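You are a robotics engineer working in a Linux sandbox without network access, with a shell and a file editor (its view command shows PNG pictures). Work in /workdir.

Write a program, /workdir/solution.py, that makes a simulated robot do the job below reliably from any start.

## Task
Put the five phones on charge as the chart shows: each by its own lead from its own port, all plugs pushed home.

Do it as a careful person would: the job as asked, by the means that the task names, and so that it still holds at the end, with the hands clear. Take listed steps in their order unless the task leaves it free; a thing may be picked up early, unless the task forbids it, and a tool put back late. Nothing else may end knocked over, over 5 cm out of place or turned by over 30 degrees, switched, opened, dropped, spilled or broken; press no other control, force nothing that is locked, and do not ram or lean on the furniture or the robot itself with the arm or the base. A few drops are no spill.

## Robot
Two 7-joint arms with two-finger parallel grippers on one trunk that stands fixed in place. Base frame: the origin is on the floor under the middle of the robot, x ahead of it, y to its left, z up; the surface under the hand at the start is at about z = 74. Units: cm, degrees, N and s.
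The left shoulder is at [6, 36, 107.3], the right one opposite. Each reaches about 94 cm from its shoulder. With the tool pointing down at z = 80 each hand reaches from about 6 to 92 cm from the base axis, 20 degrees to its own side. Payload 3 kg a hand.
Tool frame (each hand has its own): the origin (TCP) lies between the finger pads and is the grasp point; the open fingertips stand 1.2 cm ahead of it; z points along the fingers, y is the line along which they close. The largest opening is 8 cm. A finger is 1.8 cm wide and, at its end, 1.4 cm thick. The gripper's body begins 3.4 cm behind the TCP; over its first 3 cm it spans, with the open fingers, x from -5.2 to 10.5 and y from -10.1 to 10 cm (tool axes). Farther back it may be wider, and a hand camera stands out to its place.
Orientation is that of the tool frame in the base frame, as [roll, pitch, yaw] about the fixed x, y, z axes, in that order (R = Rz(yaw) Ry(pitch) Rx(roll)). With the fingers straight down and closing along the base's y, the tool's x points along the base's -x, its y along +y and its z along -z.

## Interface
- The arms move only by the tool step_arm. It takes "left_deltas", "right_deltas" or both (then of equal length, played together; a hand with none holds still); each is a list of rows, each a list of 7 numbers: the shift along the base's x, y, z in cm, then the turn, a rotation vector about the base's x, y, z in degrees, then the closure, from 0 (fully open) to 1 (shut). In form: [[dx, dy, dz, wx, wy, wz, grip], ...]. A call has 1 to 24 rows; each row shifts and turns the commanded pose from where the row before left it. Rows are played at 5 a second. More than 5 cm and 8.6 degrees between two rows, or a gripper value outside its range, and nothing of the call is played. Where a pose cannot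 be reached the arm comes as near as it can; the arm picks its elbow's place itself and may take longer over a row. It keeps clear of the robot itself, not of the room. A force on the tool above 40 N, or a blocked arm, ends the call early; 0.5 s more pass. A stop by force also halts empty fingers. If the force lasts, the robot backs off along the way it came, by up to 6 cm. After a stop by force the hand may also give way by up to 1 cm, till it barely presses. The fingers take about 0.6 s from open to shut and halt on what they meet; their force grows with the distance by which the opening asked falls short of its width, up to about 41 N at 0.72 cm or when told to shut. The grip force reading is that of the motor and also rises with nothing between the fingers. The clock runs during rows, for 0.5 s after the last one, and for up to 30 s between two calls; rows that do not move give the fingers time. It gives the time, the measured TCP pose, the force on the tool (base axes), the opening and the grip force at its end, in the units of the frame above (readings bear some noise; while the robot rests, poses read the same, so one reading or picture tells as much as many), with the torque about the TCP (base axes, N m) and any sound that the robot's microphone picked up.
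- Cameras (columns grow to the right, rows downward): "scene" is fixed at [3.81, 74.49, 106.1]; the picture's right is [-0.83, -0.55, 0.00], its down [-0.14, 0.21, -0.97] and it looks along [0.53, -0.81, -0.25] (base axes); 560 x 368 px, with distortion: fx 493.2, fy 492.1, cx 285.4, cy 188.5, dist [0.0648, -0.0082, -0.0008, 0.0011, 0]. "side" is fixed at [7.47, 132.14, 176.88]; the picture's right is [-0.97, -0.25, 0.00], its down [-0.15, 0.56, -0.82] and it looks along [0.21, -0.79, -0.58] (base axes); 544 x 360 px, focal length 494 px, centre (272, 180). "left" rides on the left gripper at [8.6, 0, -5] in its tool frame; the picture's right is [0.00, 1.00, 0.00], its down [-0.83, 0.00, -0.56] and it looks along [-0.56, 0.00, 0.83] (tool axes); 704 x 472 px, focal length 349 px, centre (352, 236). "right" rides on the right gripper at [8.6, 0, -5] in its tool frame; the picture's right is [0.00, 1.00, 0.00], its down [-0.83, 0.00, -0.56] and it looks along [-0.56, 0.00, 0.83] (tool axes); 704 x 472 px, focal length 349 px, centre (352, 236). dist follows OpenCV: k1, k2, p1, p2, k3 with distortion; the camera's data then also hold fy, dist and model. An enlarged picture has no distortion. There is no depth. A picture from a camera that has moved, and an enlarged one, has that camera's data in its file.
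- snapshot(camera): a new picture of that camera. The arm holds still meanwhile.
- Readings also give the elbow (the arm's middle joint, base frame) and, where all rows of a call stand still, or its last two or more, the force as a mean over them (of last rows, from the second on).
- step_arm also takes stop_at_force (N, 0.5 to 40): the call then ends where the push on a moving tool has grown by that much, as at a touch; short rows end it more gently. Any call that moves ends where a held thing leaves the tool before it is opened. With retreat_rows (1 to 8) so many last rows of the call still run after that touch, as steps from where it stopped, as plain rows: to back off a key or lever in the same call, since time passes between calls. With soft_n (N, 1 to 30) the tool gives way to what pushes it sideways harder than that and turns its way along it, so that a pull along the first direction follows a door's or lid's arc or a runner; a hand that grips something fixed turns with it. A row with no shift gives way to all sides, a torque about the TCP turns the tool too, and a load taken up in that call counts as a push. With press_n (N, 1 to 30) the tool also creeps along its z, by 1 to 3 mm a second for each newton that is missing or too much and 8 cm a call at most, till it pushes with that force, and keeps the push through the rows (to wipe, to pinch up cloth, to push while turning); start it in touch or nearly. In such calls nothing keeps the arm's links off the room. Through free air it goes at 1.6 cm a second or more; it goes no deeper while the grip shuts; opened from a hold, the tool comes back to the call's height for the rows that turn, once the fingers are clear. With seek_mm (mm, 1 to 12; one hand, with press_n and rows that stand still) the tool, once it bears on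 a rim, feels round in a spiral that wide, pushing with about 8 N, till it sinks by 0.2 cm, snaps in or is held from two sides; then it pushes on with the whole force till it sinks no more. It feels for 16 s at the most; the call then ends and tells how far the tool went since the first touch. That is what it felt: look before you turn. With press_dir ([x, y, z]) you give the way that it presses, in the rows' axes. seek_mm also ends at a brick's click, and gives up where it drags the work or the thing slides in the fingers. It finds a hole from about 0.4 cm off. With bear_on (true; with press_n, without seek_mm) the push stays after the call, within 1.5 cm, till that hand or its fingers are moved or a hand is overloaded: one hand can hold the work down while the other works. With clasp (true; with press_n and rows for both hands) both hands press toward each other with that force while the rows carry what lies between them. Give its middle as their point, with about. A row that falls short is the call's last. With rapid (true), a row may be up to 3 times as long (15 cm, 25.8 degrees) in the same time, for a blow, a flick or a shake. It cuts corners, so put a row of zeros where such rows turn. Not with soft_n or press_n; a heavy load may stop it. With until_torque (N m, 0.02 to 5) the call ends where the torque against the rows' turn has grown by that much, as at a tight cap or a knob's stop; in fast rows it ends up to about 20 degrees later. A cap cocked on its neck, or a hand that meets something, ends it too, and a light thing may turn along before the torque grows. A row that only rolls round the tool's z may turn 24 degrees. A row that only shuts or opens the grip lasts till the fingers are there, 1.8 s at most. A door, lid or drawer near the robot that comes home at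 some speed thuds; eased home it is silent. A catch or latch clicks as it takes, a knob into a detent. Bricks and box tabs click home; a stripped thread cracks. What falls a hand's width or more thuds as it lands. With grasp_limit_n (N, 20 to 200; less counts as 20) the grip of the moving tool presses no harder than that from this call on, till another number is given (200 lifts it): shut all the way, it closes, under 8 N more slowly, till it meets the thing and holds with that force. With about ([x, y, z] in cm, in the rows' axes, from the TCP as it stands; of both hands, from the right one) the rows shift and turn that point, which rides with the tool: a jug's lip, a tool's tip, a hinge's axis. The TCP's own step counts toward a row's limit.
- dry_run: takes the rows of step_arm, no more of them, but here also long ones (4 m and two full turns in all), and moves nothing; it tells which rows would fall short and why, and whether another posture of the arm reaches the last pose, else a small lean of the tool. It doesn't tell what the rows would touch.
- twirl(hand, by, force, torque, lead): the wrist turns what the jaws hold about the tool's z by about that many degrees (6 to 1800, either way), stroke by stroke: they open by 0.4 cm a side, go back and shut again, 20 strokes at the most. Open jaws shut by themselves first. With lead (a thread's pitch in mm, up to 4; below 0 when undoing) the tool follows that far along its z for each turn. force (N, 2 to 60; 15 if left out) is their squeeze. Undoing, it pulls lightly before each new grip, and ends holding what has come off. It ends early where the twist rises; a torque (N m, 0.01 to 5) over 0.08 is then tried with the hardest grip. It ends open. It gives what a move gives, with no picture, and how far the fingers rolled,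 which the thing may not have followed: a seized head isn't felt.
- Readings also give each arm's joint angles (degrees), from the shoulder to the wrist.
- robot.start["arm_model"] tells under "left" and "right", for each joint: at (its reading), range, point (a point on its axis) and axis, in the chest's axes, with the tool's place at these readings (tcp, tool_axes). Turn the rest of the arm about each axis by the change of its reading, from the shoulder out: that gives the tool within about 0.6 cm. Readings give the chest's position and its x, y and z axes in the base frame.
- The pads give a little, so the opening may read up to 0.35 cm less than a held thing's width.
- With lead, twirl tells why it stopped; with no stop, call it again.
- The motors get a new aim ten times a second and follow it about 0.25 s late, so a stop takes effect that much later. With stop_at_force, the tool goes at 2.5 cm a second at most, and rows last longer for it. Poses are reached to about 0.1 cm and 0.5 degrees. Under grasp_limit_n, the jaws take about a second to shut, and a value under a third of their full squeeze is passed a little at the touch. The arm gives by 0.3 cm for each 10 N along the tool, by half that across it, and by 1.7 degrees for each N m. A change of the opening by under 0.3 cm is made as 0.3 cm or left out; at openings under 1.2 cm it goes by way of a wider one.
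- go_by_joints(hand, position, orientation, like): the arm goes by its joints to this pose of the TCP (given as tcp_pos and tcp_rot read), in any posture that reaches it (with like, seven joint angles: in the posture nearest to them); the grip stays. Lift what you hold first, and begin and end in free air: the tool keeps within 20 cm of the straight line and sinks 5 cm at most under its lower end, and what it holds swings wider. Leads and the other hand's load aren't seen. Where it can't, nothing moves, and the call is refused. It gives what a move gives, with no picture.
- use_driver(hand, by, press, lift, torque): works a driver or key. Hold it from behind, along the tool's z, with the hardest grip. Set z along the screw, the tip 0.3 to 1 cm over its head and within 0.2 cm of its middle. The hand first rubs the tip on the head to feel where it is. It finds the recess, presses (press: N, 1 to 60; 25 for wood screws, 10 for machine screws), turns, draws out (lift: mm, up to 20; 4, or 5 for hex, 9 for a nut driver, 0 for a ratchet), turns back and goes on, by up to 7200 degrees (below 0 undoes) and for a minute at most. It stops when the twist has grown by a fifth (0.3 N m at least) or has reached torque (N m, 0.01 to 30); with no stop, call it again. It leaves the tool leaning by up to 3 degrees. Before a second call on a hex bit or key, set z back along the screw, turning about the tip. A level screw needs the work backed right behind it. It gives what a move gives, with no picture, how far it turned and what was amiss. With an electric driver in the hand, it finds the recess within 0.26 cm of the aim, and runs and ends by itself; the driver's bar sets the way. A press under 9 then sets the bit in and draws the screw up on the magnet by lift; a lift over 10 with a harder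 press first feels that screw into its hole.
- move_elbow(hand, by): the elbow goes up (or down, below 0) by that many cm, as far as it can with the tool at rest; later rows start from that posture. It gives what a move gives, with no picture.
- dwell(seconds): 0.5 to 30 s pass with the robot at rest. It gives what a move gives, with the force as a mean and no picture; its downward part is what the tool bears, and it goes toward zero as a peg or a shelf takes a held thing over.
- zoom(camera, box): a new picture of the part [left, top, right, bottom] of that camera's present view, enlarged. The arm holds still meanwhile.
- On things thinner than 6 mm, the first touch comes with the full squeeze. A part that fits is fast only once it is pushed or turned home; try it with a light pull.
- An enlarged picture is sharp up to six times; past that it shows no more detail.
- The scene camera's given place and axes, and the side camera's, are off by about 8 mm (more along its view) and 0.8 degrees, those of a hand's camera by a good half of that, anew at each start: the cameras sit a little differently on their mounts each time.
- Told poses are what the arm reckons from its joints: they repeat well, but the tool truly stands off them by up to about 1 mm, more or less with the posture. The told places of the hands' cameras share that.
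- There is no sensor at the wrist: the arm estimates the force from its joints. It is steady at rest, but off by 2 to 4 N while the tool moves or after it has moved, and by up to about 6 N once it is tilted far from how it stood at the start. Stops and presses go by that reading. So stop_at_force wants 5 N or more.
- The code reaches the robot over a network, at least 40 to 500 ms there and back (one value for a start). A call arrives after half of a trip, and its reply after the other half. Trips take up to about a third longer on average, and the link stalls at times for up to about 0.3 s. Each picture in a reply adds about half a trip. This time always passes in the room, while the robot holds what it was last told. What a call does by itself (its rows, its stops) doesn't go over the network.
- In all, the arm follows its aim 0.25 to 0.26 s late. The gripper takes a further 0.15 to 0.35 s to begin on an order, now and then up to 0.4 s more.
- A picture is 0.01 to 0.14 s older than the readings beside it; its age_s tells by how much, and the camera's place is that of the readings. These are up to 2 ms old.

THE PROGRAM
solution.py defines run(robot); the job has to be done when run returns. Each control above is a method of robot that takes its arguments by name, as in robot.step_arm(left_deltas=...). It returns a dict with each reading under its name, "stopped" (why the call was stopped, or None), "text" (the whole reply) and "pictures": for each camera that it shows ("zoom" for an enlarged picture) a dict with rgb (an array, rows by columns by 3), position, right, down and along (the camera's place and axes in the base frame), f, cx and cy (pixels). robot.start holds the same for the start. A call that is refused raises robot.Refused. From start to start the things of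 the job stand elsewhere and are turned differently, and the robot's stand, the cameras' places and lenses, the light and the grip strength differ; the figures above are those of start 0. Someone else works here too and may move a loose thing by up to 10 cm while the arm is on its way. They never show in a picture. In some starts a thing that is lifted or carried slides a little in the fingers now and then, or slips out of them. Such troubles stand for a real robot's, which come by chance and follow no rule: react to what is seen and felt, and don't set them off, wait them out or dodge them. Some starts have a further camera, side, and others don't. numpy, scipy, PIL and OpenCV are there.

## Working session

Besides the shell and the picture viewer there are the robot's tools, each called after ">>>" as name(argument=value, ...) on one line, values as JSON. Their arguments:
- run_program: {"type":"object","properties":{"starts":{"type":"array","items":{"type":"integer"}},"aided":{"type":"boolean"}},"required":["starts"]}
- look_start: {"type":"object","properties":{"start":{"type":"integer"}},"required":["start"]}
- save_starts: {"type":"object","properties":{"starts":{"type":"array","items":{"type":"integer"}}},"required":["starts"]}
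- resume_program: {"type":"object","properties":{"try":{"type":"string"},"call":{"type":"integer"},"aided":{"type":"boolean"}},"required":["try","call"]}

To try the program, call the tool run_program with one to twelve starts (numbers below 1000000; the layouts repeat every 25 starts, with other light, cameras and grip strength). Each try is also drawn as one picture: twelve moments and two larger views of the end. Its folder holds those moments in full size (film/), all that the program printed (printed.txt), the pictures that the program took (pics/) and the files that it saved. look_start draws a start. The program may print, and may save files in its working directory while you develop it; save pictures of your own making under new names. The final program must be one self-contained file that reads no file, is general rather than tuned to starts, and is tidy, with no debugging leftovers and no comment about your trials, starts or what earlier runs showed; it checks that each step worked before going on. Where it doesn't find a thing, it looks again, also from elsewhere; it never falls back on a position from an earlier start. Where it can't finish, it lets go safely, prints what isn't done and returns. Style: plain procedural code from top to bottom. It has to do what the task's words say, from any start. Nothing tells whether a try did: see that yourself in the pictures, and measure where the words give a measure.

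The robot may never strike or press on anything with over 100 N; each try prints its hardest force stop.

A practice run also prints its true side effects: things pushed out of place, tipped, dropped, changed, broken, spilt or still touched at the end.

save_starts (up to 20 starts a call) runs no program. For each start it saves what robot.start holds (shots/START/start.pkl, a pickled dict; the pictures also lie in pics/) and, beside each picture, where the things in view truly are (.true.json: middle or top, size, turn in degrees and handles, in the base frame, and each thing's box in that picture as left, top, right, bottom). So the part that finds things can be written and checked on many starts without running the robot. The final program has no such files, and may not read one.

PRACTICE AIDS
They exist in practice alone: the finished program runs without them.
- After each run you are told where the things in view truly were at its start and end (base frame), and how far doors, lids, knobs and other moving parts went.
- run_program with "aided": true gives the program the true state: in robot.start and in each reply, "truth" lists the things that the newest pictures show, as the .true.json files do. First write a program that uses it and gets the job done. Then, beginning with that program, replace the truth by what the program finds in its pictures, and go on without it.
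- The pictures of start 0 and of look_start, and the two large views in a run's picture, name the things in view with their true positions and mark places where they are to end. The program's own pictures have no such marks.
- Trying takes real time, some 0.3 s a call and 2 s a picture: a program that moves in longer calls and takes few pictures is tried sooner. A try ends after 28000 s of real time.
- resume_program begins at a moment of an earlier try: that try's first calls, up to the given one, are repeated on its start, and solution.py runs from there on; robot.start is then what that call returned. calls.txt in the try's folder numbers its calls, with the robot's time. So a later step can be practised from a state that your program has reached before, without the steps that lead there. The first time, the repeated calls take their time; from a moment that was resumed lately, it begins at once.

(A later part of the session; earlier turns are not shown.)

>>> run_program(starts=[13989,13668,13798], aided=true)

```text
start 13989: the program ran to its end; ended at 49 s after 34 calls; force stops 0; side effects: none; picture: runs/054_start13989/film.png
truly, at the start (base frame, cm): blue charging lead middle [52.7, -3.3, 74.2]; blue flat plug middle [48.9, -29.2, 74.4], turned 172.0 degrees; blue oval plug middle [56.2, 22.6, 74.4], turned -8.0 degrees; pink charging lead middle [49.3, 9.2, 74.3]; pink flat plug middle [45.1, 34.8, 74.4], turned 12.0 degrees; pink oval plug middle [57.1, -15.6, 74.4], turned -158.0 degrees; white charging lead middle [41.3, 11.4, 74.3]; white flat plug middle [42.5, -14.8, 74.5], turned 179.0 degrees; white oval plug middle [40.4, 37.6, 74.4], turned 2.0 degrees; orange charging lead middle [42.1, -2.2, 74.2]; orange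 flat plug middle [43.4, 24.0, 74.4], turned -3.0 degrees; orange oval plug middle [41.0, -28.2, 74.4], turned 178.0 degrees; green charging lead middle [37.1, -3.9, 74.2]; green flat plug middle [36.7, 22.4, 74.4], turned 1.0 degrees; green oval plug middle [37.6, -30.1, 74.4], turned -179.0 degrees; purple cased phone middle [68.8, -18.3, 77.2], turned -90.0 degrees
truly, at the end (base frame, cm): blue charging lead middle [52.7, -3.3, 74.2]; blue flat plug middle [48.9, -29.2, 74.4], turned 172.0 degrees; blue oval plug middle [56.2, 22.6, 74.4], turned -8.0 degrees; pink charging lead middle [49.3, 9.2, 74.3]; pink flat plug middle [45.1, 34.8, 74.4], turned 12.0 degrees; pink oval plug middle [57.1, -15.6, 74.4], turned -158.0 degrees; white charging lead middle [41.3, 11.4, 74.3]; white flat plug middle [42.5, -14.8, 74.5], turned 179.0 degrees; white oval plug middle [40.4, 37.6, 74.4], turned 2.0 degrees; orange charging lead middle [42.1, -2.2, 74.2]; orange flat plug middle [43.4, 24.0, 74.4], turned -3.0 degrees; orange oval plug middle [41.0, -28.2, 74.4], turned 178.0 degrees; green charging lead middle [37.1, -3.9, 74.2]; green flat plug middle [36.7, 22.4, 74.4], turned 1.0 degrees; green oval plug middle [37.6, -30.1, 74.4], turned -179.0 degrees; purple cased phone middle [68.8, -18.3, 77.2], turned -90.0 degrees
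ports left [61.53 14.71 61.53  0.31]
chart left [('blue', 'teal'), ('pink', 'yellow'), ('white', 'red'), ('orange', 'grey'), ('green', 'purple')]
ports right [61.5  14.73 61.5   0.33]
chart right [('blue', 'teal'), ('pink', 'yellow'), ('white', 'red'), ('orange', 'grey'), ('green', 'purple')]
None
10
seated 0 turns 0 t 47.7 real 67 pressed {} gaps []

start 13668: the program ran to its end; ended at 42 s after 34 calls; force stops 0; side effects: none; picture: runs/054_start13668/film.png
truly, at the start (base frame, cm): blue charging lead middle [62.8, 6.1, 74.3]; blue flat plug middle [68.5, -19.5, 74.4], turned -169.0 degrees; blue oval plug middle [57.9, 31.8, 74.4], turned 7.0 degrees; pink charging lead middle [63.1, -2.2, 74.4]; pink flat plug middle [67.0, 23.7, 74.7], turned -9.0 degrees; pink oval plug middle [59.7, -28.1, 74.4], turned 172.0 degrees; white charging lead middle [60.3, 9.6, 74.3]; white flat plug middle [57.2, -16.2, 74.4], turned 172.0 degrees; white oval plug middle [63.0, 35.5, 74.4], turned 3.0 degrees; orange charging lead middle [66.1, 7.0, 74.2]; orange flat plug middle [67.6, 33.0, 74.4], turned -3.0 degrees; orange oval plug middle [64.9, -18.9, 74.4], turned -176.0 degrees; green charging lead middle [51.0, -12.4, 74.2]; green flat plug middle [47.2, 13.6, 74.4], turned 9.0 degrees; green oval plug middle [55.0, -38.3, 74.4], turned -171.0 degrees; teal cased phone middle [78.8, 19.9, 77.2], turned -90.0 degrees
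truly, at the end (base frame, cm): blue charging lead middle [62.8, 6.1, 74.3]; blue flat plug middle [68.5, -19.5, 74.4], turned -169.0 degrees; blue oval plug middle [57.9, 31.8, 74.4], turned 7.0 degrees; pink charging lead middle [63.1, -2.2, 74.4]; pink flat plug middle [67.0, 23.7, 74.7], turned -9.0 degrees; pink oval plug middle [59.7, -28.1, 74.4], turned 172.0 degrees; white charging lead middle [60.3, 9.6, 74.3]; white flat plug middle [57.2, -16.2, 74.4], turned 172.0 degrees; white oval plug middle [63.0, 35.5, 74.4], turned 3.0 degrees; orange charging lead middle [66.1, 7.0, 74.2]; orange flat plug middle [67.6, 33.0, 74.4], turned -3.0 degrees; orange oval plug middle [64.9, -18.9, 74.4], turned -176.0 degrees; green charging lead middle [51.0, -12.4, 74.2]; green flat plug middle [47.2, 13.6, 74.4], turned 9.0 degrees; green oval plug middle [55.0, -38.3, 74.4], turned -171.0 degrees; purple cased phone middle [78.8, -23.3, 77.2], turned -90.0 degrees
ports left [71.34  9.81 71.34 -4.59]
chart left [('blue', 'teal'), ('pink', 'yellow'), ('white', 'red'), ('orange', 'grey'), ('green', 'purple')]
ports right [71.62  9.9  71.62 -4.5 ]
chart right [('blue', 'teal'), ('pink', 'yellow'), ('white', 'red'), ('orange', 'grey'), ('green', 'purple')]
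None
11
seated 0 turns 0 t 41.4 real 62 pressed {} gaps []

start 13798: the program ran to its end; ended at 54 s after 34 calls; force stops 0; side effects: none; picture: runs/054_start13798/film.png
truly, at the start (base frame, cm): blue charging lead middle [47.1, 4.9, 74.2]; blue flat plug middle [47.3, -21.1, 74.4], turned 170.0 degrees; blue oval plug middle [46.5, 30.9, 74.4], turned 1.0 degrees; pink charging lead middle [49.1, 15.0, 74.3]; pink flat plug middle [51.4, 40.8, 74.4], turned -7.0 degrees; pink oval plug middle [44.2, -10.3, 74.4], turned 167.0 degrees; white charging lead middle [30.2, 17.5, 74.2]; white flat plug middle [33.4, -8.6, 74.4], turned -174.0 degrees; white oval plug middle [27.5, 43.6, 74.4], turned 5.0 degrees; orange charging lead middle [34.9, 14.3, 74.2]; orange flat plug middle [32.6, 40.5, 74.4], turned 5.0 degrees; orange oval plug middle [37.4, -11.7, 74.4], turned -175.0 degrees; green charging lead middle [31.3, -4.1, 74.2]; green flat plug middle [27.4, 21.9, 74.4], turned 9.0 degrees; green oval plug middle [35.5, -29.9, 74.4], turned -171.0 degrees; red cased phone middle [58.8, 38.3, 77.2], turned -90.0 degrees
truly, at the end (base frame, cm): blue charging lead middle [47.1, 4.9, 74.2]; blue flat plug middle [47.3, -21.1, 74.4], turned 170.0 degrees; blue oval plug middle [46.5, 30.9, 74.4], turned 1.0 degrees; pink charging lead middle [49.1, 15.0, 74.3]; pink flat plug middle [51.4, 40.8, 74.4], turned -7.0 degrees; pink oval plug middle [44.2, -10.3, 74.4], turned 167.0 degrees; white charging lead middle [30.2, 17.5, 74.2]; white flat plug middle [33.4, -8.6, 74.4], turned -174.0 degrees; white oval plug middle [27.5, 43.6, 74.4], turned 5.0 degrees; orange charging lead middle [34.9, 14.3, 74.2]; orange flat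 plug middle [32.6, 40.5, 74.4], turned 5.0 degrees; orange oval plug middle [37.4, -11.7, 74.4], turned -175.0 degrees; green charging lead middle [31.3, -4.1, 74.2]; green flat plug middle [27.4, 21.9, 74.4], turned 9.0 degrees; green oval plug middle [35.5, -29.9, 74.4], turned -171.0 degrees; purple cased phone middle [58.8, -13.3, 77.2], turned -90.0 degrees
ports left [51.4  19.64 51.4   5.24]
chart left [('blue', 'teal'), ('pink', 'yellow'), ('white', 'red'), ('orange', 'grey'), ('green', 'purple')]
ports right [51.46 19.54 51.46  5.14]
chart right [('blue', 'teal'), ('pink', 'yellow'), ('white', 'red'), ('orange', 'grey'), ('green', 'purple')]
None
9
seated 0 turns 0 t 52.3 real 75 pressed {} gaps []
```

```bash
cd /workdir && python3 build.py final; grep -h -E "REFUSED|STOPPED|SHORT|ELBOW" runs/054_*/log.txt
```

```text
1522 lines
```

>>> save_starts(starts=[14200,14201,14202,14203,14204,14205,14206,14207,14208,14209,14210,14211,14212,14213,14214,14215,14216,14217,14218,14219])

```text
shots/14200: start.pkl, pics/000_scene.true.json, pics/000_right.true.json, pics/000_left.true.json, pics/000_side.true.json
shots/14201: start.pkl, pics/000_scene.true.json, pics/000_right.true.json, pics/000_left.true.json, pics/000_side.true.json
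shots/14202: start.pkl, pics/000_scene.true.json, pics/000_right.true.json, pics/000_left.true.json, pics/000_side.true.json
shots/14203: start.pkl, pics/000_scene.true.json, pics/000_right.true.json, pics/000_left.true.json, pics/000_side.true.json
shots/14204: start.pkl, pics/000_scene.true.json, pics/000_right.true.json, pics/000_left.true.json, pics/000_side.true.json
shots/14205: start.pkl, pics/000_scene.true.json, pics/000_right.true.json, pics/000_left.true.json, pics/000_side.true.json
shots/14206: start.pkl, pics/000_scene.true.json, pics/000_right.true.json, pics/000_left.true.json, pics/000_side.true.json
shots/14207: start.pkl, pics/000_scene.true.json, pics/000_right.true.json, pics/000_left.true.json, pics/000_side.true.json
shots/14208: start.pkl, pics/000_scene.true.json, pics/000_right.true.json, pics/000_left.true.json, pics/000_side.true.json
shots/14209: start.pkl, pics/000_scene.true.json, pics/000_right.true.json, pics/000_left.true.json, pics/000_side.true.json
shots/14210: start.pkl, pics/000_scene.true.json, pics/000_right.true.json, pics/000_left.true.json, pics/000_side.true.json
shots/14211: start.pkl, pics/000_scene.true.json, pics/000_right.true.json, pics/000_left.true.json, pics/000_side.true.json
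shots/14212: start.pkl, pics/000_scene.true.json, pics/000_right.true.json, pics/000_left.true.json, pics/000_side.true.json
shots/14213: start.pkl, pics/000_scene.true.json, pics/000_right.true.json, pics/000_left.true.json, pics/000_side.true.json
shots/14214: start.pkl, pics/000_scene.true.json, pics/000_right.true.json, pics/000_left.true.json, pics/000_side.true.json
shots/14215: start.pkl, pics/000_scene.true.json, pics/000_right.true.json, pics/000_left.true.json, pics/000_side.true.json
shots/14216: start.pkl, pics/000_scene.true.json, pics/000_right.true.json, pics/000_left.true.json, pics/000_side.true.json
shots/14217: start.pkl, pics/000_scene.true.json, pics/000_right.true.json, pics/000_left.true.json, pics/000_side.true.json
shots/14218: start.pkl, pics/000_scene.true.json, pics/000_right.true.json, pics/000_left.true.json, pics/000_side.true.json
shots/14219: start.pkl, pics/000_scene.true.json, pics/000_right.true.json, pics/000_left.true.json, pics/000_side.true.json
```

```bash
cd /workdir && cat > cam.py <<'EOF'
import glob,numpy as np,cv2
from PIL import Image
def stats(f):
    im=np.array(Image.open(f).convert('RGB')).astype(np.float32); g=im.mean(2)
    a=np.hypot(*np.gradient(g)); b=np.hypot(*np.gradient(cv2.GaussianBlur(g,(0,0),2)))
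    m=b>np.percentile(b,97); sharp=np.percentile(a,99.3)/np.percentile(b,99.3)
    flat=b<np.percentile(b,30); noise=np.std((g-cv2.GaussianBlur(g,(0,0),1.5))[flat])
    med=np.median(im[:330].reshape(-1,3),0)
    return [sharp,noise,med.mean(),np.log(med[0]/med[2]),np.log(med[1]**2/med[0]/med[2])]
old={d.split('start')[1]:d for d in sorted(glob.glob('runs/0[2-5]*')) if glob.glob(d+'/pics/000_left.png') and d[5:8] not in('047','048','049','050','051')}
O=np.array([stats(d+'/pics/000_%s.png'%h) for d in old.values() for h in('left','right')])
print(len(old),np.percentile(O,[0,5,50,95,100],axis=0).round(2))
for d in sorted(glob.glob('shots/142*'))+['runs/053_start13989']:
    r=[[int(100*(O[:,k]<v).mean()) for k,v in enumerate(stats(d+'/pics/000_%s.png'%h))] for h in('left','right')]
    print(d,r,'EXT',max(abs(v-50) for x in r for v in x[:3]))
EOF
python3 cam.py
```

```text
142 [[ 2.1600e+00  7.9000e-01  9.7000e+01  7.0000e-02 -3.0000e-02]
 [ 2.3300e+00  9.7000e-01  1.0605e+02  1.3000e-01  3.0000e-02]
 [ 3.2400e+00  1.7000e+00  1.3067e+02  2.4000e-01  9.0000e-02]
 [ 4.5200e+00  2.5400e+00  1.6732e+02  3.7000e-01  1.3000e-01]
 [ 5.0800e+00  3.2300e+00  2.1533e+02  4.5000e-01  1.6000e-01]]
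shots/14200 [[42, 86, 67, 72, 5], [6, 24, 6, 54, 9]] EXT 44
shots/14201 [[44, 20, 39, 34, 45], [95, 33, 28, 16, 82]] EXT 45
shots/14202 [[51, 26, 39, 67, 82], [94, 89, 41, 83, 79]] EXT 44
shots/14203 [[83, 80, 42, 36, 73], [19, 24, 21, 42, 53]] EXT 33
shots/14204 [[64, 78, 87, 92, 31], [59, 75, 42, 45, 38]] EXT 37
shots/14205 [[57, 71, 46, 2, 41], [0, 47, 14, 9, 86]] EXT 50
shots/14206 [[87, 72, 86, 36, 38], [45, 50, 57, 5, 95]] EXT 37
shots/14207 [[10, 21, 59, 77, 42], [27, 92, 53, 56, 96]] EXT 42
shots/14208 [[12, 72, 87, 45, 93], [31, 19, 30, 86, 58]] EXT 38
shots/14209 [[62, 52, 71, 18, 56], [53, 54, 30, 10, 96]] EXT 21
shots/14210 [[64, 95, 42, 85, 96], [86, 94, 32, 84, 99]] EXT 45
shots/14211 [[6, 44, 54, 31, 16], [41, 21, 43, 52, 11]] EXT 44
shots/14212 [[41, 55, 54, 45, 27], [78, 60, 18, 44, 17]] EXT 32
shots/14213 [[55, 39, 30, 80, 26], [47, 39, 40, 99, 4]] EXT 20
shots/14214 [[41, 7, 50, 33, 18], [61, 72, 45, 20, 15]] EXT 43
shots/14215 [[91, 63, 50, 82, 84], [86, 28, 2, 76, 95]] EXT 48
shots/14216 [[97, 82, 60, 6, 93], [96, 71, 21, 21, 79]] EXT 47
shots/14217 [[33, 20, 5, 78, 65], [3, 7, 3, 78, 76]] EXT 47
shots/14218 [[90, 82, 95, 97, 26], [42, 36, 93, 68, 48]] EXT 45
shots/14219 [[94, 50, 47, 82, 32], [75, 27, 45, 31, 13]] EXT 44
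runs/053_start13989 [[95, 64, 65, 12, 69], [97, 51, 14, 36, 55]] EXT 47
```

```bash
cd /workdir && python3 build.py final && grep -c -E "DBG|DEV|pickle|open\(" solution.py; cp -r src src_v055; cp solution.py solution_final_v055.py; md5sum solution.py
```

```text
1522 lines
0
cd4f6c98c11ad2eb42a905a0d83381b3  solution.py
```

>>> run_program(starts=[14200,14201,14202,14205,14210,14213,14215,14216,14217,14218,14219,14224], aided=false)

```text
start 14200: the program ran to its end; ended at 606 s after 421 calls; force stops 2, the hardest at 40 N; side effects: none; picture: runs/056_start14200/film.png
truly, at the start (base frame, cm): blue charging lead middle [52.0, 7.6, 74.2]; blue flat plug middle [50.7, -18.7, 74.4], turned 177.0 degrees; blue oval plug middle [53.3, 33.7, 74.4], turned -3.0 degrees; pink charging lead middle [55.3, -6.3, 74.2]; pink flat plug middle [54.8, 20.0, 74.4], turned 1.0 degrees; pink oval plug middle [55.8, -32.5, 74.4], turned -179.0 degrees; white charging lead middle [33.7, -3.3, 74.2]; white flat plug middle [36.2, -29.5, 74.4], turned -175.0 degrees; white oval plug middle [31.3, 22.8, 74.4], turned 5.0 degrees; orange charging lead middle [41.0, -19.9, 74.2]; orange flat plug middle [39.2, 6.4, 74.4], turned 4.0 degrees; orange oval plug middle [42.9, -46.0, 74.4], turned -176.0 degrees; green charging lead middle [31.9, -17.9, 74.2]; green flat plug middle [29.9, 8.3, 74.4], turned 10.0 degrees; green oval plug middle [32.2, -44.1, 74.4], turned 180.0 degrees; teal cased phone middle [63.8, 14.9, 77.2], turned -90.0 degrees
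truly, at the end (base frame, cm): blue charging lead middle [43.7, 8.1, 75.2]; blue flat plug middle [55.3, 4.7, 77.2], turned -90.0 degrees; blue oval plug middle [55.2, 14.9, 77.2], turned -90.0 degrees; pink charging lead middle [48.5, -5.7, 76.3]; pink flat plug middle [55.3, 1.1, 77.2], turned -90.0 degrees; pink oval plug middle [55.2, -19.9, 77.2], turned -90.0 degrees; white charging lead middle [43.5, 8.2, 75.5]; white flat plug middle [55.3, -2.5, 77.2], turned -90.0 degrees; white oval plug middle [55.2, 23.3, 77.1], turned -90.0 degrees; orange charging lead middle [46.9, -16.5, 75.8]; orange flat plug middle [55.3, -6.1, 77.2], turned -90.0 degrees; orange oval plug middle [55.2, -36.6, 77.2], turned -90.0 degrees; green charging lead middle [46.1, -13.6, 75.5]; green flat plug middle [55.3, -9.7, 77.2], turned -90.0 degrees; green oval plug middle [55.2, -28.2, 77.2], turned -90.0 degrees

start 14201: the program ran to its end; ended at 692 s after 383 calls; force stops 0; side effects: none; picture: runs/056_start14201/film.png
truly, at the start (base frame, cm): blue charging lead middle [55.5, 9.1, 74.2]; blue flat plug middle [57.2, -17.1, 74.4], turned -177.0 degrees; blue oval plug middle [54.7, 35.3, 74.4], turned 3.0 degrees; pink charging lead middle [48.8, -3.6, 74.2]; pink flat plug middle [47.5, 22.6, 74.4], turned 3.0 degrees; pink oval plug middle [50.1, -29.8, 74.4], turned -177.0 degrees; white charging lead middle [33.7, 18.3, 74.2]; white flat plug middle [35.9, -7.9, 74.4], turned -174.0 degrees; white oval plug middle [31.9, 44.5, 74.4], turned 4.0 degrees; orange charging lead middle [42.3, 1.1, 74.2]; orange flat plug middle [41.6, 27.4, 74.4], turned 2.0 degrees; orange oval plug middle [43.1, -25.1, 74.4], turned -178.0 degrees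; green charging lead middle [33.9, -4.3, 74.2]; green flat plug middle [33.0, 22.0, 74.4], turned 1.0 degrees; green oval plug middle [34.9, -30.5, 74.4], turned -178.0 degrees; teal cased phone middle [63.8, 24.9, 77.2], turned -90.0 degrees
truly, at the end (base frame, cm): blue charging lead middle [47.2, 13.1, 75.9]; blue flat plug middle [55.3, 14.7, 77.2], turned -90.0 degrees; blue oval plug middle [55.2, 24.9, 77.2], turned 90.0 degrees; pink charging lead middle [43.3, -1.9, 75.2]; pink flat plug middle [55.3, 11.1, 77.2], turned -90.0 degrees; pink oval plug middle [55.2, -9.9, 77.2], turned -90.0 degrees; white charging lead middle [43.8, 17.3, 75.3]; white flat plug middle [55.3, 7.5, 77.2], turned -90.0 degrees; white oval plug middle [55.0, 33.2, 77.2], turned -89.0 degrees; orange charging lead middle [44.5, -9.0, 75.3]; orange flat plug middle [55.3, 3.9, 77.2], turned -90.0 degrees; orange oval plug middle [55.2, -26.7, 77.2], turned -90.0 degrees; green charging lead middle [43.8, -4.6, 75.5]; green flat plug middle [55.3, 0.3, 77.2], turned -90.0 degrees; green oval plug middle [55.2, -18.3, 77.2], turned -90.0 degrees

start 14202: the program ran to its end; ended at 544 s after 351 calls; force stops 1, the hardest at 40 N; side effects: none; picture: runs/056_start14202/film.png
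truly, at the start (base frame, cm): blue charging lead middle [42.9, 13.1, 74.2]; blue flat plug middle [48.7, -12.5, 74.4], turned -167.0 degrees; blue oval plug middle [37.2, 38.7, 74.4], turned 13.0 degrees; pink charging lead middle [45.9, -3.7, 74.2]; pink flat plug middle [44.5, 22.6, 74.4], turned 3.0 degrees; pink oval plug middle [47.3, -29.8, 74.4], turned -177.0 degrees; white charging lead middle [36.3, 2.2, 74.3]; white flat plug middle [36.8, -24.0, 74.4], turned -179.0 degrees; white oval plug middle [36.3, 28.3, 74.4], turned 0.0 degrees; orange charging lead middle [37.1, -6.2, 74.2]; orange flat plug middle [34.6, 19.9, 74.4], turned 4.0 degrees; orange oval plug middle [39.9, -32.2, 74.4], turned -175.0 degrees; green charging lead middle [29.8, 0.3, 74.2]; green flat plug middle [29.2, 26.6, 74.4], turned 1.0 degrees; green oval plug middle [30.6, -25.9, 74.4], turned -179.0 degrees; grey cased phone middle [58.8, -31.7, 77.2], turned -90.0 degrees
truly, at the end (base frame, cm): blue charging lead middle [41.9, 10.3, 75.4]; blue flat plug middle [50.3, 9.7, 77.2], turned -90.0 degrees; blue oval plug middle [50.2, 19.9, 77.2], turned -90.0 degrees; pink charging lead middle [37.9, -4.8, 75.0]; pink flat plug middle [50.3, 6.1, 77.2], turned -90.0 degrees; pink oval plug middle [50.2, -14.9, 77.2], turned -90.0 degrees; white charging lead middle [39.0, 13.0, 75.2]; white flat plug middle [50.3, 2.5, 77.2], turned -90.0 degrees; white oval plug middle [50.2, 28.3, 77.2], turned -90.0 degrees; orange charging lead middle [42.6, -11.2, 75.9]; orange flat plug middle [50.3, -1.1, 77.2], turned -90.0 degrees; orange oval plug middle [50.2, -31.6, 77.2], turned -91.0 degrees; green charging lead middle [41.3, -8.4, 75.4]; green flat plug middle [50.3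, -4.7, 77.2], turned -90.0 degrees; green oval plug middle [50.2, -23.3, 77.2], turned -90.0 degrees

start 14205: the program ran to its end; ended at 591 s after 395 calls; force stops 0; side effects: none; picture: runs/056_start14205/film.png
truly, at the start (base frame, cm): blue charging lead middle [49.8, 10.3, 74.3]; blue flat plug middle [55.0, -15.3, 74.5], turned -165.0 degrees; blue oval plug middle [47.8, 36.3, 74.4], turned 8.0 degrees; pink charging lead middle [52.2, 0.8, 74.3]; pink flat plug middle [51.3, 27.0, 74.4], turned 0.0 degrees; pink oval plug middle [53.3, -25.3, 74.4], turned -178.0 degrees; white charging lead middle [41.5, 7.1, 74.2]; white flat plug middle [39.2, -19.0, 74.4], turned 175.0 degrees; white oval plug middle [44.1, 33.1, 74.4], turned -5.0 degrees; orange charging lead middle [49.0, -5.0, 74.3]; orange flat plug middle [55.3, 20.3, 74.4], turned -4.0 degrees; orange oval plug middle [44.3, -30.6, 74.4], turned 178.0 degrees; green charging lead middle [45.0, -5.1, 74.2]; green flat plug middle [44.0, 21.1, 74.4], turned -1.0 degrees; green oval plug middle [48.0, -31.0, 74.4], turned -174.0 degrees; grey cased phone middle [68.8, -26.7, 77.2], turned -90.0 degrees
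truly, at the end (base frame, cm): blue charging lead middle [48.3, 15.3, 75.4]; blue flat plug middle [60.3, 14.7, 77.2], turned -90.0 degrees; blue oval plug middle [60.2, 24.9, 77.2], turned -90.0 degrees; pink charging lead middle [47.5, 0.4, 75.2]; pink flat plug middle [60.3, 11.1, 77.2], turned -90.0 degrees; pink oval plug middle [60.2, -9.9, 77.2], turned -90.0 degrees; white charging lead middle [48.0, 19.9, 75.4]; white flat plug middle [60.3, 7.5, 77.2], turned -90.0 degrees; white oval plug middle [60.2, 33.3, 77.2], turned -90.0 degrees; orange charging lead middle [49.7, -12.0, 75.2]; orange flat plug middle [60.3, 3.9, 77.2], turned -90.0 degrees; orange oval plug middle [60.2, -26.7, 77.2], turned -90.0 degrees; green charging lead middle [49.1, -4.6, 75.5]; green flat plug middle [60.3, 0.3, 77.2], turned -90.0 degrees; green oval plug middle [60.2, -18.4, 77.2], turned -90.0 degrees

start 14210: the program ran to its end; ended at 528 s after 353 calls; force stops 1, the hardest at 40 N; side effects: none; picture: runs/056_start14210/film.png
truly, at the start (base frame, cm): blue charging lead middle [50.6, 4.7, 74.2]; blue flat plug middle [54.9, -21.1, 74.4], turned -175.0 degrees; blue oval plug middle [46.4, 30.5, 74.4], turned 9.0 degrees; pink charging lead middle [59.8, 3.5, 74.2]; pink flat plug middle [57.6, 29.7, 74.4], turned 5.0 degrees; pink oval plug middle [62.2, -22.6, 74.4], turned -175.0 degrees; white charging lead middle [52.6, 12.9, 74.2]; white flat plug middle [56.5, -12.9, 74.4], turned -177.0 degrees; white oval plug middle [49.1, 38.9, 74.4], turned 9.0 degrees; orange charging lead middle [52.9, -6.1, 74.4]; orange flat plug middle [56.0, 19.8, 74.4], turned -9.0 degrees; orange oval plug middle [50.1, -31.9, 74.4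], turned 175.0 degrees; green charging lead middle [36.5, -10.2, 74.2]; green flat plug middle [37.2, 16.1, 74.4], turned -1.0 degrees; green oval plug middle [36.0, -36.4, 74.4], turned 179.0 degrees; yellow cased phone middle [68.8, -14.9, 77.2], turned -90.0 degrees
truly, at the end (base frame, cm): blue charging lead middle [48.6, 9.9, 75.5]; blue flat plug middle [60.3, 9.7, 77.2], turned -90.0 degrees; blue oval plug middle [60.2, 19.9, 77.2], turned -90.0 degrees; pink charging lead middle [47.8, -4.0, 75.1]; pink flat plug middle [60.3, 6.1, 77.2], turned -90.0 degrees; pink oval plug middle [60.0, -14.9, 77.1], turned -90.0 degrees; white charging lead middle [48.4, 13.7, 75.2]; white flat plug middle [60.3, 2.5, 77.2], turned -90.0 degrees; white oval plug middle [60.2, 28.3, 77.2], turned -90.0 degrees; orange charging lead middle [51.3, -12.1, 75.7]; orange flat plug middle [60.3, -1.1, 77.2], turned -90.0 degrees; orange oval plug middle [60.2, -31.7, 77.2], turned -90.0 degrees; green charging lead middle [49.1, -10.2, 75.5]; green flat plug middle [60.3, -4.7, 77.2], turned -90.0 degrees; green oval plug middle [60.2, -23.3, 77.2], turned -90.0 degrees

start 14213: the program ran to its end; ended at 484 s after 326 calls; force stops 1, the hardest at 40 N; side effects: none; picture: runs/056_start14213/film.png
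truly, at the start (base frame, cm): blue charging lead middle [55.7, 6.3, 74.3]; blue flat plug middle [60.3, -19.2, 74.6], turned -165.0 degrees; blue oval plug middle [52.0, 31.9, 74.4], turned 10.0 degrees; pink charging lead middle [59.9, -0.3, 74.2]; pink flat plug middle [57.1, 25.8, 74.4], turned 1.0 degrees; pink oval plug middle [62.2, -26.3, 74.4], turned -174.0 degrees; white charging lead middle [57.0, -7.2, 74.3]; white flat plug middle [54.5, -33.1, 74.4], turned 174.0 degrees; white oval plug middle [60.1, 18.7, 74.4], turned 0.0 degrees; orange charging lead middle [45.3, 3.9, 74.2]; orange flat plug middle [42.0, 30.0, 74.4], turned 7.0 degrees; orange oval plug middle [48.6, -22.1, 74.4], turned -173.0 degrees; green charging lead middle [43.2, -13.5, 74.2]; green flat plug middle [39.6, 12.5, 74.4], turned 19.0 degrees; green oval plug middle [44.4, -39.6, 74.4], turned -178.0 degrees; red cased phone middle [73.8, 28.3, 77.2], turned -90.0 degrees
truly, at the end (base frame, cm): blue charging lead middle [53.6, 10.2, 75.5]; blue flat plug middle [65.3, 9.7, 77.2], turned -90.0 degrees; blue oval plug middle [65.2, 19.9, 77.2], turned -90.0 degrees; pink charging lead middle [54.0, -2.9, 75.2]; pink flat plug middle [65.3, 6.1, 77.2], turned -90.0 degrees; pink oval plug middle [65.2, -14.9, 77.2], turned -90.0 degrees; white charging lead middle [55.3, 11.1, 75.4]; white flat plug middle [65.3, 2.5, 77.2], turned -90.0 degrees; white oval plug middle [65.2, 28.3, 77.2], turned -90.0 degrees; orange charging lead middle [55.7, -12.3, 76.0]; orange flat plug middle [65.3, -1.1, 77.2], turned -90.0 degrees; orange oval plug middle [65.2, -31.7, 77.2], turned -90.0 degrees; green charging lead middle [54.6, -10.0, 75.6]; green flat plug middle [65.3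, -4.7, 77.2], turned -90.0 degrees; green oval plug middle [65.2, -23.3, 77.2], turned -90.0 degrees

start 14215: the program ran to its end; ended at 731 s after 489 calls; force stops 2, the hardest at 40 N; side effects: none; picture: runs/056_start14215/film.png
truly, at the start (base frame, cm): blue charging lead middle [50.5, -19.7, 74.2]; blue flat plug middle [51.9, -46.0, 74.4], turned -177.0 degrees; blue oval plug middle [49.1, 6.4, 74.4], turned 3.0 degrees; pink charging lead middle [40.8, -3.3, 74.2]; pink flat plug middle [39.4, 23.0, 74.4], turned 3.0 degrees; pink oval plug middle [43.6, -29.2, 74.4], turned -167.0 degrees; white charging lead middle [41.9, -16.3, 74.3]; white flat plug middle [40.7, -42.5, 74.4], turned -175.0 degrees; white oval plug middle [43.9, 9.8, 74.4], turned -4.0 degrees; orange charging lead middle [47.5, -5.1, 74.2]; orange flat plug middle [46.4, 21.1, 74.4], turned 3.0 degrees; orange oval plug middle [48.8, -31.3, 74.4], turned -177.0 degrees; green charging lead middle [32.4, -25.4, 74.2]; green flat plug middle [29.0, 0.6, 74.4], turned 8.0 degrees; green oval plug middle [36.0, -51.4, 74.4], turned -172.0 degrees; grey cased phone middle [58.8, -41.7, 77.2], turned -90.0 degrees
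truly, at the end (base frame, cm): blue charging lead middle [41.7, -2.9, 75.5]; blue flat plug middle [50.3, -0.3, 77.2], turned -90.0 degrees; blue oval plug middle [50.2, 9.9, 77.2], turned -90.0 degrees; pink charging lead middle [38.2, -11.8, 75.0]; pink flat plug middle [50.3, -3.9, 77.2], turned -90.0 degrees; pink oval plug middle [50.2, -24.8, 77.2], turned -90.0 degrees; white charging lead middle [40.7, 0.4, 75.4]; white flat plug middle [50.3, -7.5, 77.2], turned -90.0 degrees; white oval plug middle [50.2, 18.3, 77.2], turned -90.0 degrees; orange charging lead middle [39.4, -24.4, 75.2]; orange flat plug middle [50.3, -11.1, 77.2], turned -90.0 degrees; orange oval plug middle [50.2, -41.7, 77.2], turned -90.0 degrees; green charging lead middle [37.6, -22.3, 75.3]; green flat plug middle [50.3, -14.7, 77.2], turned -90.0 degrees; green oval plug middle [50.2, -33.2, 77.1], turned -90.0 degrees

start 14216: the program ran to its end; ended at 752 s after 446 calls; force stops 1, the hardest at 40 N; side effects: none; picture: runs/056_start14216/film.png
truly, at the start (base frame, cm): blue charging lead middle [51.3, 7.5, 74.2]; blue flat plug middle [50.2, -18.8, 74.4], turned 178.0 degrees; blue oval plug middle [52.4, 33.7, 74.4], turned -2.0 degrees; pink charging lead middle [59.5, -4.0, 74.2]; pink flat plug middle [58.2, 22.2, 74.4], turned -1.0 degrees; pink oval plug middle [61.4, -30.0, 74.4], turned -177.0 degrees; white charging lead middle [38.4, -2.8, 74.2]; white flat plug middle [35.3, -28.8, 74.4], turned 173.0 degrees; white oval plug middle [41.6, 23.2, 74.4], turned -7.0 degrees; orange charging lead middle [56.4, -13.5, 74.3]; orange flat plug middle [62.0, 12.2, 74.4], turned -14.0 degrees; orange oval plug middle [51.8, -39.3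, 74.4], turned 170.0 degrees; green charging lead middle [42.9, -4.3, 74.2]; green flat plug middle [45.5, 21.8, 74.4], turned -6.0 degrees; green oval plug middle [40.4, -30.4, 74.4], turned 174.0 degrees; grey cased phone middle [68.8, -36.7, 77.2], turned -90.0 degrees
truly, at the end (base frame, cm): blue charging lead middle [49.4, 3.4, 75.4]; blue flat plug middle [60.3, 4.7, 77.2], turned -90.0 degrees; blue oval plug middle [60.2, 14.9, 77.2], turned -90.0 degrees; pink charging lead middle [49.1, -9.1, 75.5]; pink flat plug middle [60.3, 1.1, 77.2], turned -90.0 degrees; pink oval plug middle [60.2, -19.9, 77.2], turned -90.0 degrees; white charging lead middle [48.0, 9.7, 75.3]; white flat plug middle [60.3, -2.5, 77.2], turned -90.0 degrees; white oval plug middle [60.2, 23.3, 77.2], turned -90.0 degrees; orange charging lead middle [51.1, -17.1, 75.7]; orange flat plug middle [60.3, -6.1, 77.2], turned -90.0 degrees; orange oval plug middle [60.2, -36.7, 77.2], turned -91.0 degrees; green charging lead middle [49.0, -16.3, 75.4]; green flat plug middle [60.3, -9.7, 77.2], turned -90.0 degrees; green oval plug middle [60.2, -28.2, 77.2], turned -90.0 degrees

start 14217: the program ran to its end; ended at 626 s after 401 calls; force stops 0; side effects: none; picture: runs/056_start14217/film.png
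truly, at the start (base frame, cm): blue charging lead middle [47.5, 5.3, 74.2]; blue flat plug middle [50.6, -20.8, 74.4], turned -173.0 degrees; blue oval plug middle [44.4, 31.3, 74.4], turned 7.0 degrees; pink charging lead middle [40.3, 2.6, 74.2]; pink flat plug middle [36.9, 28.0, 74.4], turned 1.0 degrees; pink oval plug middle [43.5, -22.6, 74.4], turned 170.0 degrees; white charging lead middle [35.5, -12.8, 74.3]; white flat plug middle [40.3, -38.6, 74.4], turned -171.0 degrees; white oval plug middle [31.0, 12.9, 74.4], turned 8.0 degrees; orange charging lead middle [40.6, -0.6, 74.3]; orange flat plug middle [43.1, 25.5, 74.4], turned -2.0 degrees; orange oval plug middle [37.1, -26.5, 74.5], turned 172.0 degrees; green charging lead middle [33.0, -4.1, 74.2]; green flat plug middle [33.7, 22.1, 74.4], turned 1.0 degrees; green oval plug middle [32.1, -30.1, 74.4], turned 178.0 degrees; grey cased phone middle [58.8, -36.7, 77.2], turned -90.0 degrees
truly, at the end (base frame, cm): blue charging lead middle [43.2, 4.5, 75.4]; blue flat plug middle [50.3, 4.7, 77.2], turned -90.0 degrees; blue oval plug middle [50.2, 15.0, 77.2], turned -90.0 degrees; pink charging lead middle [38.2, -6.7, 75.1]; pink flat plug middle [50.3, 1.1, 77.2], turned -90.0 degrees; pink oval plug middle [50.2, -19.9, 77.2], turned -90.0 degrees; white charging lead middle [39.0, 7.7, 75.3]; white flat plug middle [50.3, -2.5, 77.2], turned -90.0 degrees; white oval plug middle [50.2, 23.3, 77.2], turned -90.0 degrees; orange charging lead middle [41.8, -16.7, 75.9]; orange flat plug middle [50.3, -6.1, 77.2], turned -90.0 degrees; orange oval plug middle [50.2, -36.6, 77.2], turned -91.0 degrees; green charging lead middle [39.9, -13.6, 75.5]; green flat plug middle [50.3,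 -9.7, 77.2], turned -90.0 degrees; green oval plug middle [50.2, -28.3, 77.2], turned -90.0 degrees

start 14218: the program ran to its end; ended at 588 s after 366 calls; force stops 0; side effects: none; picture: runs/056_start14218/film.png
truly, at the start (base frame, cm): blue charging lead middle [62.8, 6.1, 74.3]; blue flat plug middle [68.5, -19.5, 74.4], turned -169.0 degrees; blue oval plug middle [57.9, 31.8, 74.4], turned 7.0 degrees; pink charging lead middle [63.1, -2.2, 74.4]; pink flat plug middle [67.0, 23.7, 74.7], turned -9.0 degrees; pink oval plug middle [59.7, -28.1, 74.4], turned 172.0 degrees; white charging lead middle [60.3, 9.6, 74.3]; white flat plug middle [57.1, -16.2, 74.4], turned 172.0 degrees; white oval plug middle [62.8, 35.5, 74.4], turned 4.0 degrees; orange charging lead middle [66.1, 7.0, 74.2]; orange flat plug middle [67.6, 33.0, 74.4], turned -3.0 degrees; orange oval plug middle [64.9, -18.9, 74.4], turned -176.0 degrees; green charging lead middle [51.0, -12.4, 74.2]; green flat plug middle [47.2, 13.6, 74.4], turned 9.0 degrees; green oval plug middle [55.0, -38.3, 74.4], turned -171.0 degrees; teal cased phone middle [78.8, 19.9, 77.2], turned -90.0 degrees
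truly, at the end (base frame, cm): blue charging lead middle [60.2, 10.0, 75.5]; blue flat plug middle [70.3, 9.7, 77.2], turned -90.0 degrees; blue oval plug middle [70.2, 19.9, 77.2], turned -90.0 degrees; pink charging lead middle [58.3, -4.5, 75.1]; pink flat plug middle [70.3, 6.1, 77.2], turned -90.0 degrees; pink oval plug middle [70.2, -14.9, 77.2], turned -90.0 degrees; white charging lead middle [61.6, 9.7, 75.8]; white flat plug middle [70.3, 2.5, 77.2], turned -90.0 degrees; white oval plug middle [70.2, 28.3, 77.2], turned -90.0 degrees; orange charging lead middle [63.6, -11.8, 76.2]; orange flat plug middle [70.3, -1.0, 77.2], turned -90.0 degrees; orange oval plug middle [70.2, -31.7, 77.2], turned -91.0 degrees; green charging lead middle [58.3, -11.4, 75.4]; green flat plug middle [70.3, -4.7, 77.2], turned -90.0 degrees; green oval plug middle [70.2, -23.3, 77.2], turned -90.0 degrees

start 14219: the program ran to its end; ended at 565 s after 339 calls; force stops 0; side effects: none; picture: runs/056_start14219/film.png
truly, at the start (base frame, cm): blue charging lead middle [38.5, -15.1, 74.2]; blue flat plug middle [38.1, -41.4, 74.4], turned -179.0 degrees; blue oval plug middle [40.0, 11.0, 74.4], turned -6.0 degrees; pink charging lead middle [45.3, -7.5, 74.4]; pink flat plug middle [48.5, 18.5, 74.4], turned -7.0 degrees; pink oval plug middle [44.2, -33.4, 74.6], turned -175.0 degrees; white charging lead middle [36.3, 2.8, 74.2]; white flat plug middle [31.0, -22.9, 74.4], turned 171.0 degrees; white oval plug middle [41.9, 28.4, 74.4], turned -12.0 degrees; orange charging lead middle [44.2, -24.6, 74.3]; orange flat plug middle [48.0, 1.1, 74.5], turned -15.0 degrees; orange oval plug middle [41.5, -50.5, 74.4], turned 174.0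 degrees; green charging lead middle [29.5, -18.1, 74.2]; green flat plug middle [28.8, 8.2, 74.4], turned 2.0 degrees; green oval plug middle [30.4, -44.2, 74.4], turned -178.0 degrees; teal cased phone middle [58.8, 9.9, 77.2], turned -90.0 degrees
truly, at the end (base frame, cm): blue charging lead middle [39.7, -1.3, 75.5]; blue flat plug middle [50.3, -0.3, 77.2], turned -90.0 degrees; blue oval plug middle [50.2, 9.9, 77.2], turned -90.0 degrees; pink charging lead middle [38.9, -11.9, 75.2]; pink flat plug middle [50.3, -3.9, 77.2], turned -90.0 degrees; pink oval plug middle [50.2, -24.9, 77.2], turned -90.0 degrees; white charging lead middle [38.3, 4.2, 75.3]; white flat plug middle [50.3, -7.5, 77.2], turned -90.0 degrees; white oval plug middle [50.2, 18.3, 77.2], turned -90.0 degrees; orange charging lead middle [39.2, -25.2, 75.1]; orange flat plug middle [50.3, -11.1, 77.2], turned -90.0 degrees; orange oval plug middle [50.2, -41.7, 77.2], turned -90.0 degrees; green charging lead middle [39.7, -18.7, 75.5]; green flat plug middle [50.3, -14.7, 77.2], turned -90.0 degrees; green oval plug middle [50.2, -33.3, 77.2], turned -90.0 degrees

start 14224: the program ran to its end; ended at 1214 s after 823 calls; force stops 1, the hardest at 40 N; side effects: none; picture: runs/056_start14224/film.png
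truly, at the start (base frame, cm): blue charging lead middle [43.9, 10.4, 74.3]; blue flat plug middle [46.6, -15.6, 74.4], turned -172.0 degrees; blue oval plug middle [41.8, 36.3, 74.4], turned 4.0 degrees; pink charging lead middle [43.9, 5.8, 74.3]; pink flat plug middle [46.1, 31.6, 74.4], turned 4.0 degrees; pink oval plug middle [42.9, -20.0, 74.5], turned -170.0 degrees; white charging lead middle [28.2, 7.5, 74.3]; white flat plug middle [31.7, -18.3, 74.4], turned -168.0 degrees; white oval plug middle [26.3, 33.6, 74.4], turned 8.0 degrees; orange charging lead middle [43.3, -10.5, 74.2]; orange flat plug middle [47.2, 15.4, 74.4], turned -1.0 degrees; orange oval plug middle [39.6, -36.4, 74.4], turned 170.0 degrees; green charging lead middle [31.7, 1.8, 74.2]; green flat plug middle [35.8, 27.2, 74.4], turned -8.0 degrees; green oval plug middle [28.2, -23.1, 74.4], turned -168.0 degrees; red cased phone middle [58.8, 33.3, 77.2], turned -90.0 degrees
truly, at the end (base frame, cm): blue charging lead middle [44.5, 10.8, 76.6]; blue flat plug middle [50.3, 14.7, 77.2], turned -90.0 degrees; blue oval plug middle [50.2, 24.9, 77.2], turned -90.0 degrees; pink charging lead middle [41.9, 0.9, 75.7]; pink flat plug middle [50.3, 11.1, 77.2], turned -90.0 degrees; pink oval plug middle [50.2, -9.9, 77.2], turned -90.0 degrees; white charging lead middle [38.0, 20.1, 75.4]; white flat plug middle [50.3, 7.5, 77.2], turned -90.0 degrees; white oval plug middle [50.2, 33.3, 77.2], turned -90.0 degrees; orange charging lead middle [40.8, -7.5, 75.1]; orange flat plug middle [50.3, 3.9, 77.1], turned -90.0 degrees; orange oval plug middle [50.2, -26.7, 77.2], turned -90.0 degrees; green charging lead middle [42.8, -2.0, 76.6]; green flat plug middle [50.3, 0.3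, 77.2], turned -90.0 degrees; green oval plug middle [50.2, -18.3, 77.2], turned -91.0 degrees
```

```bash
cd /workdir && for d in runs/056_*; do echo -n "${d#*start}:[$(cat $d/printed.txt)] "; done; echo; python3 - <<'EOF'
import glob,numpy as np,cv2
from PIL import Image
def last(d): return sorted(glob.glob(f'/workdir/runs/056_start{d}/pics/*_zoom.png'),key=lambda f:int(f.split('/')[-1].split('_')[0]))[-10:]
ims=[]
for d,k in ((14201,9),(14201,8),(14210,2),(14210,1)):
    im=np.array(Image.open(last(d)[k]).convert('RGB')); im=cv2.resize(im,(600,408),interpolation=cv2.INTER_AREA); cv2.putText(im,str(d),(5,22),0,0.8,(255,0,0),2); ims.append(im)
Image.fromarray(np.vstack([np.hstack(ims[:2]),np.hstack(ims[2:])])).save('/workdir/view/b.png')
EOF
```

```text
14200:[] 14201:[] 14202:[] 14205:[] 14210:[] 14213:[] 14215:[] 14216:[] 14217:[] 14218:[] 14219:[] 14224:[] 
```

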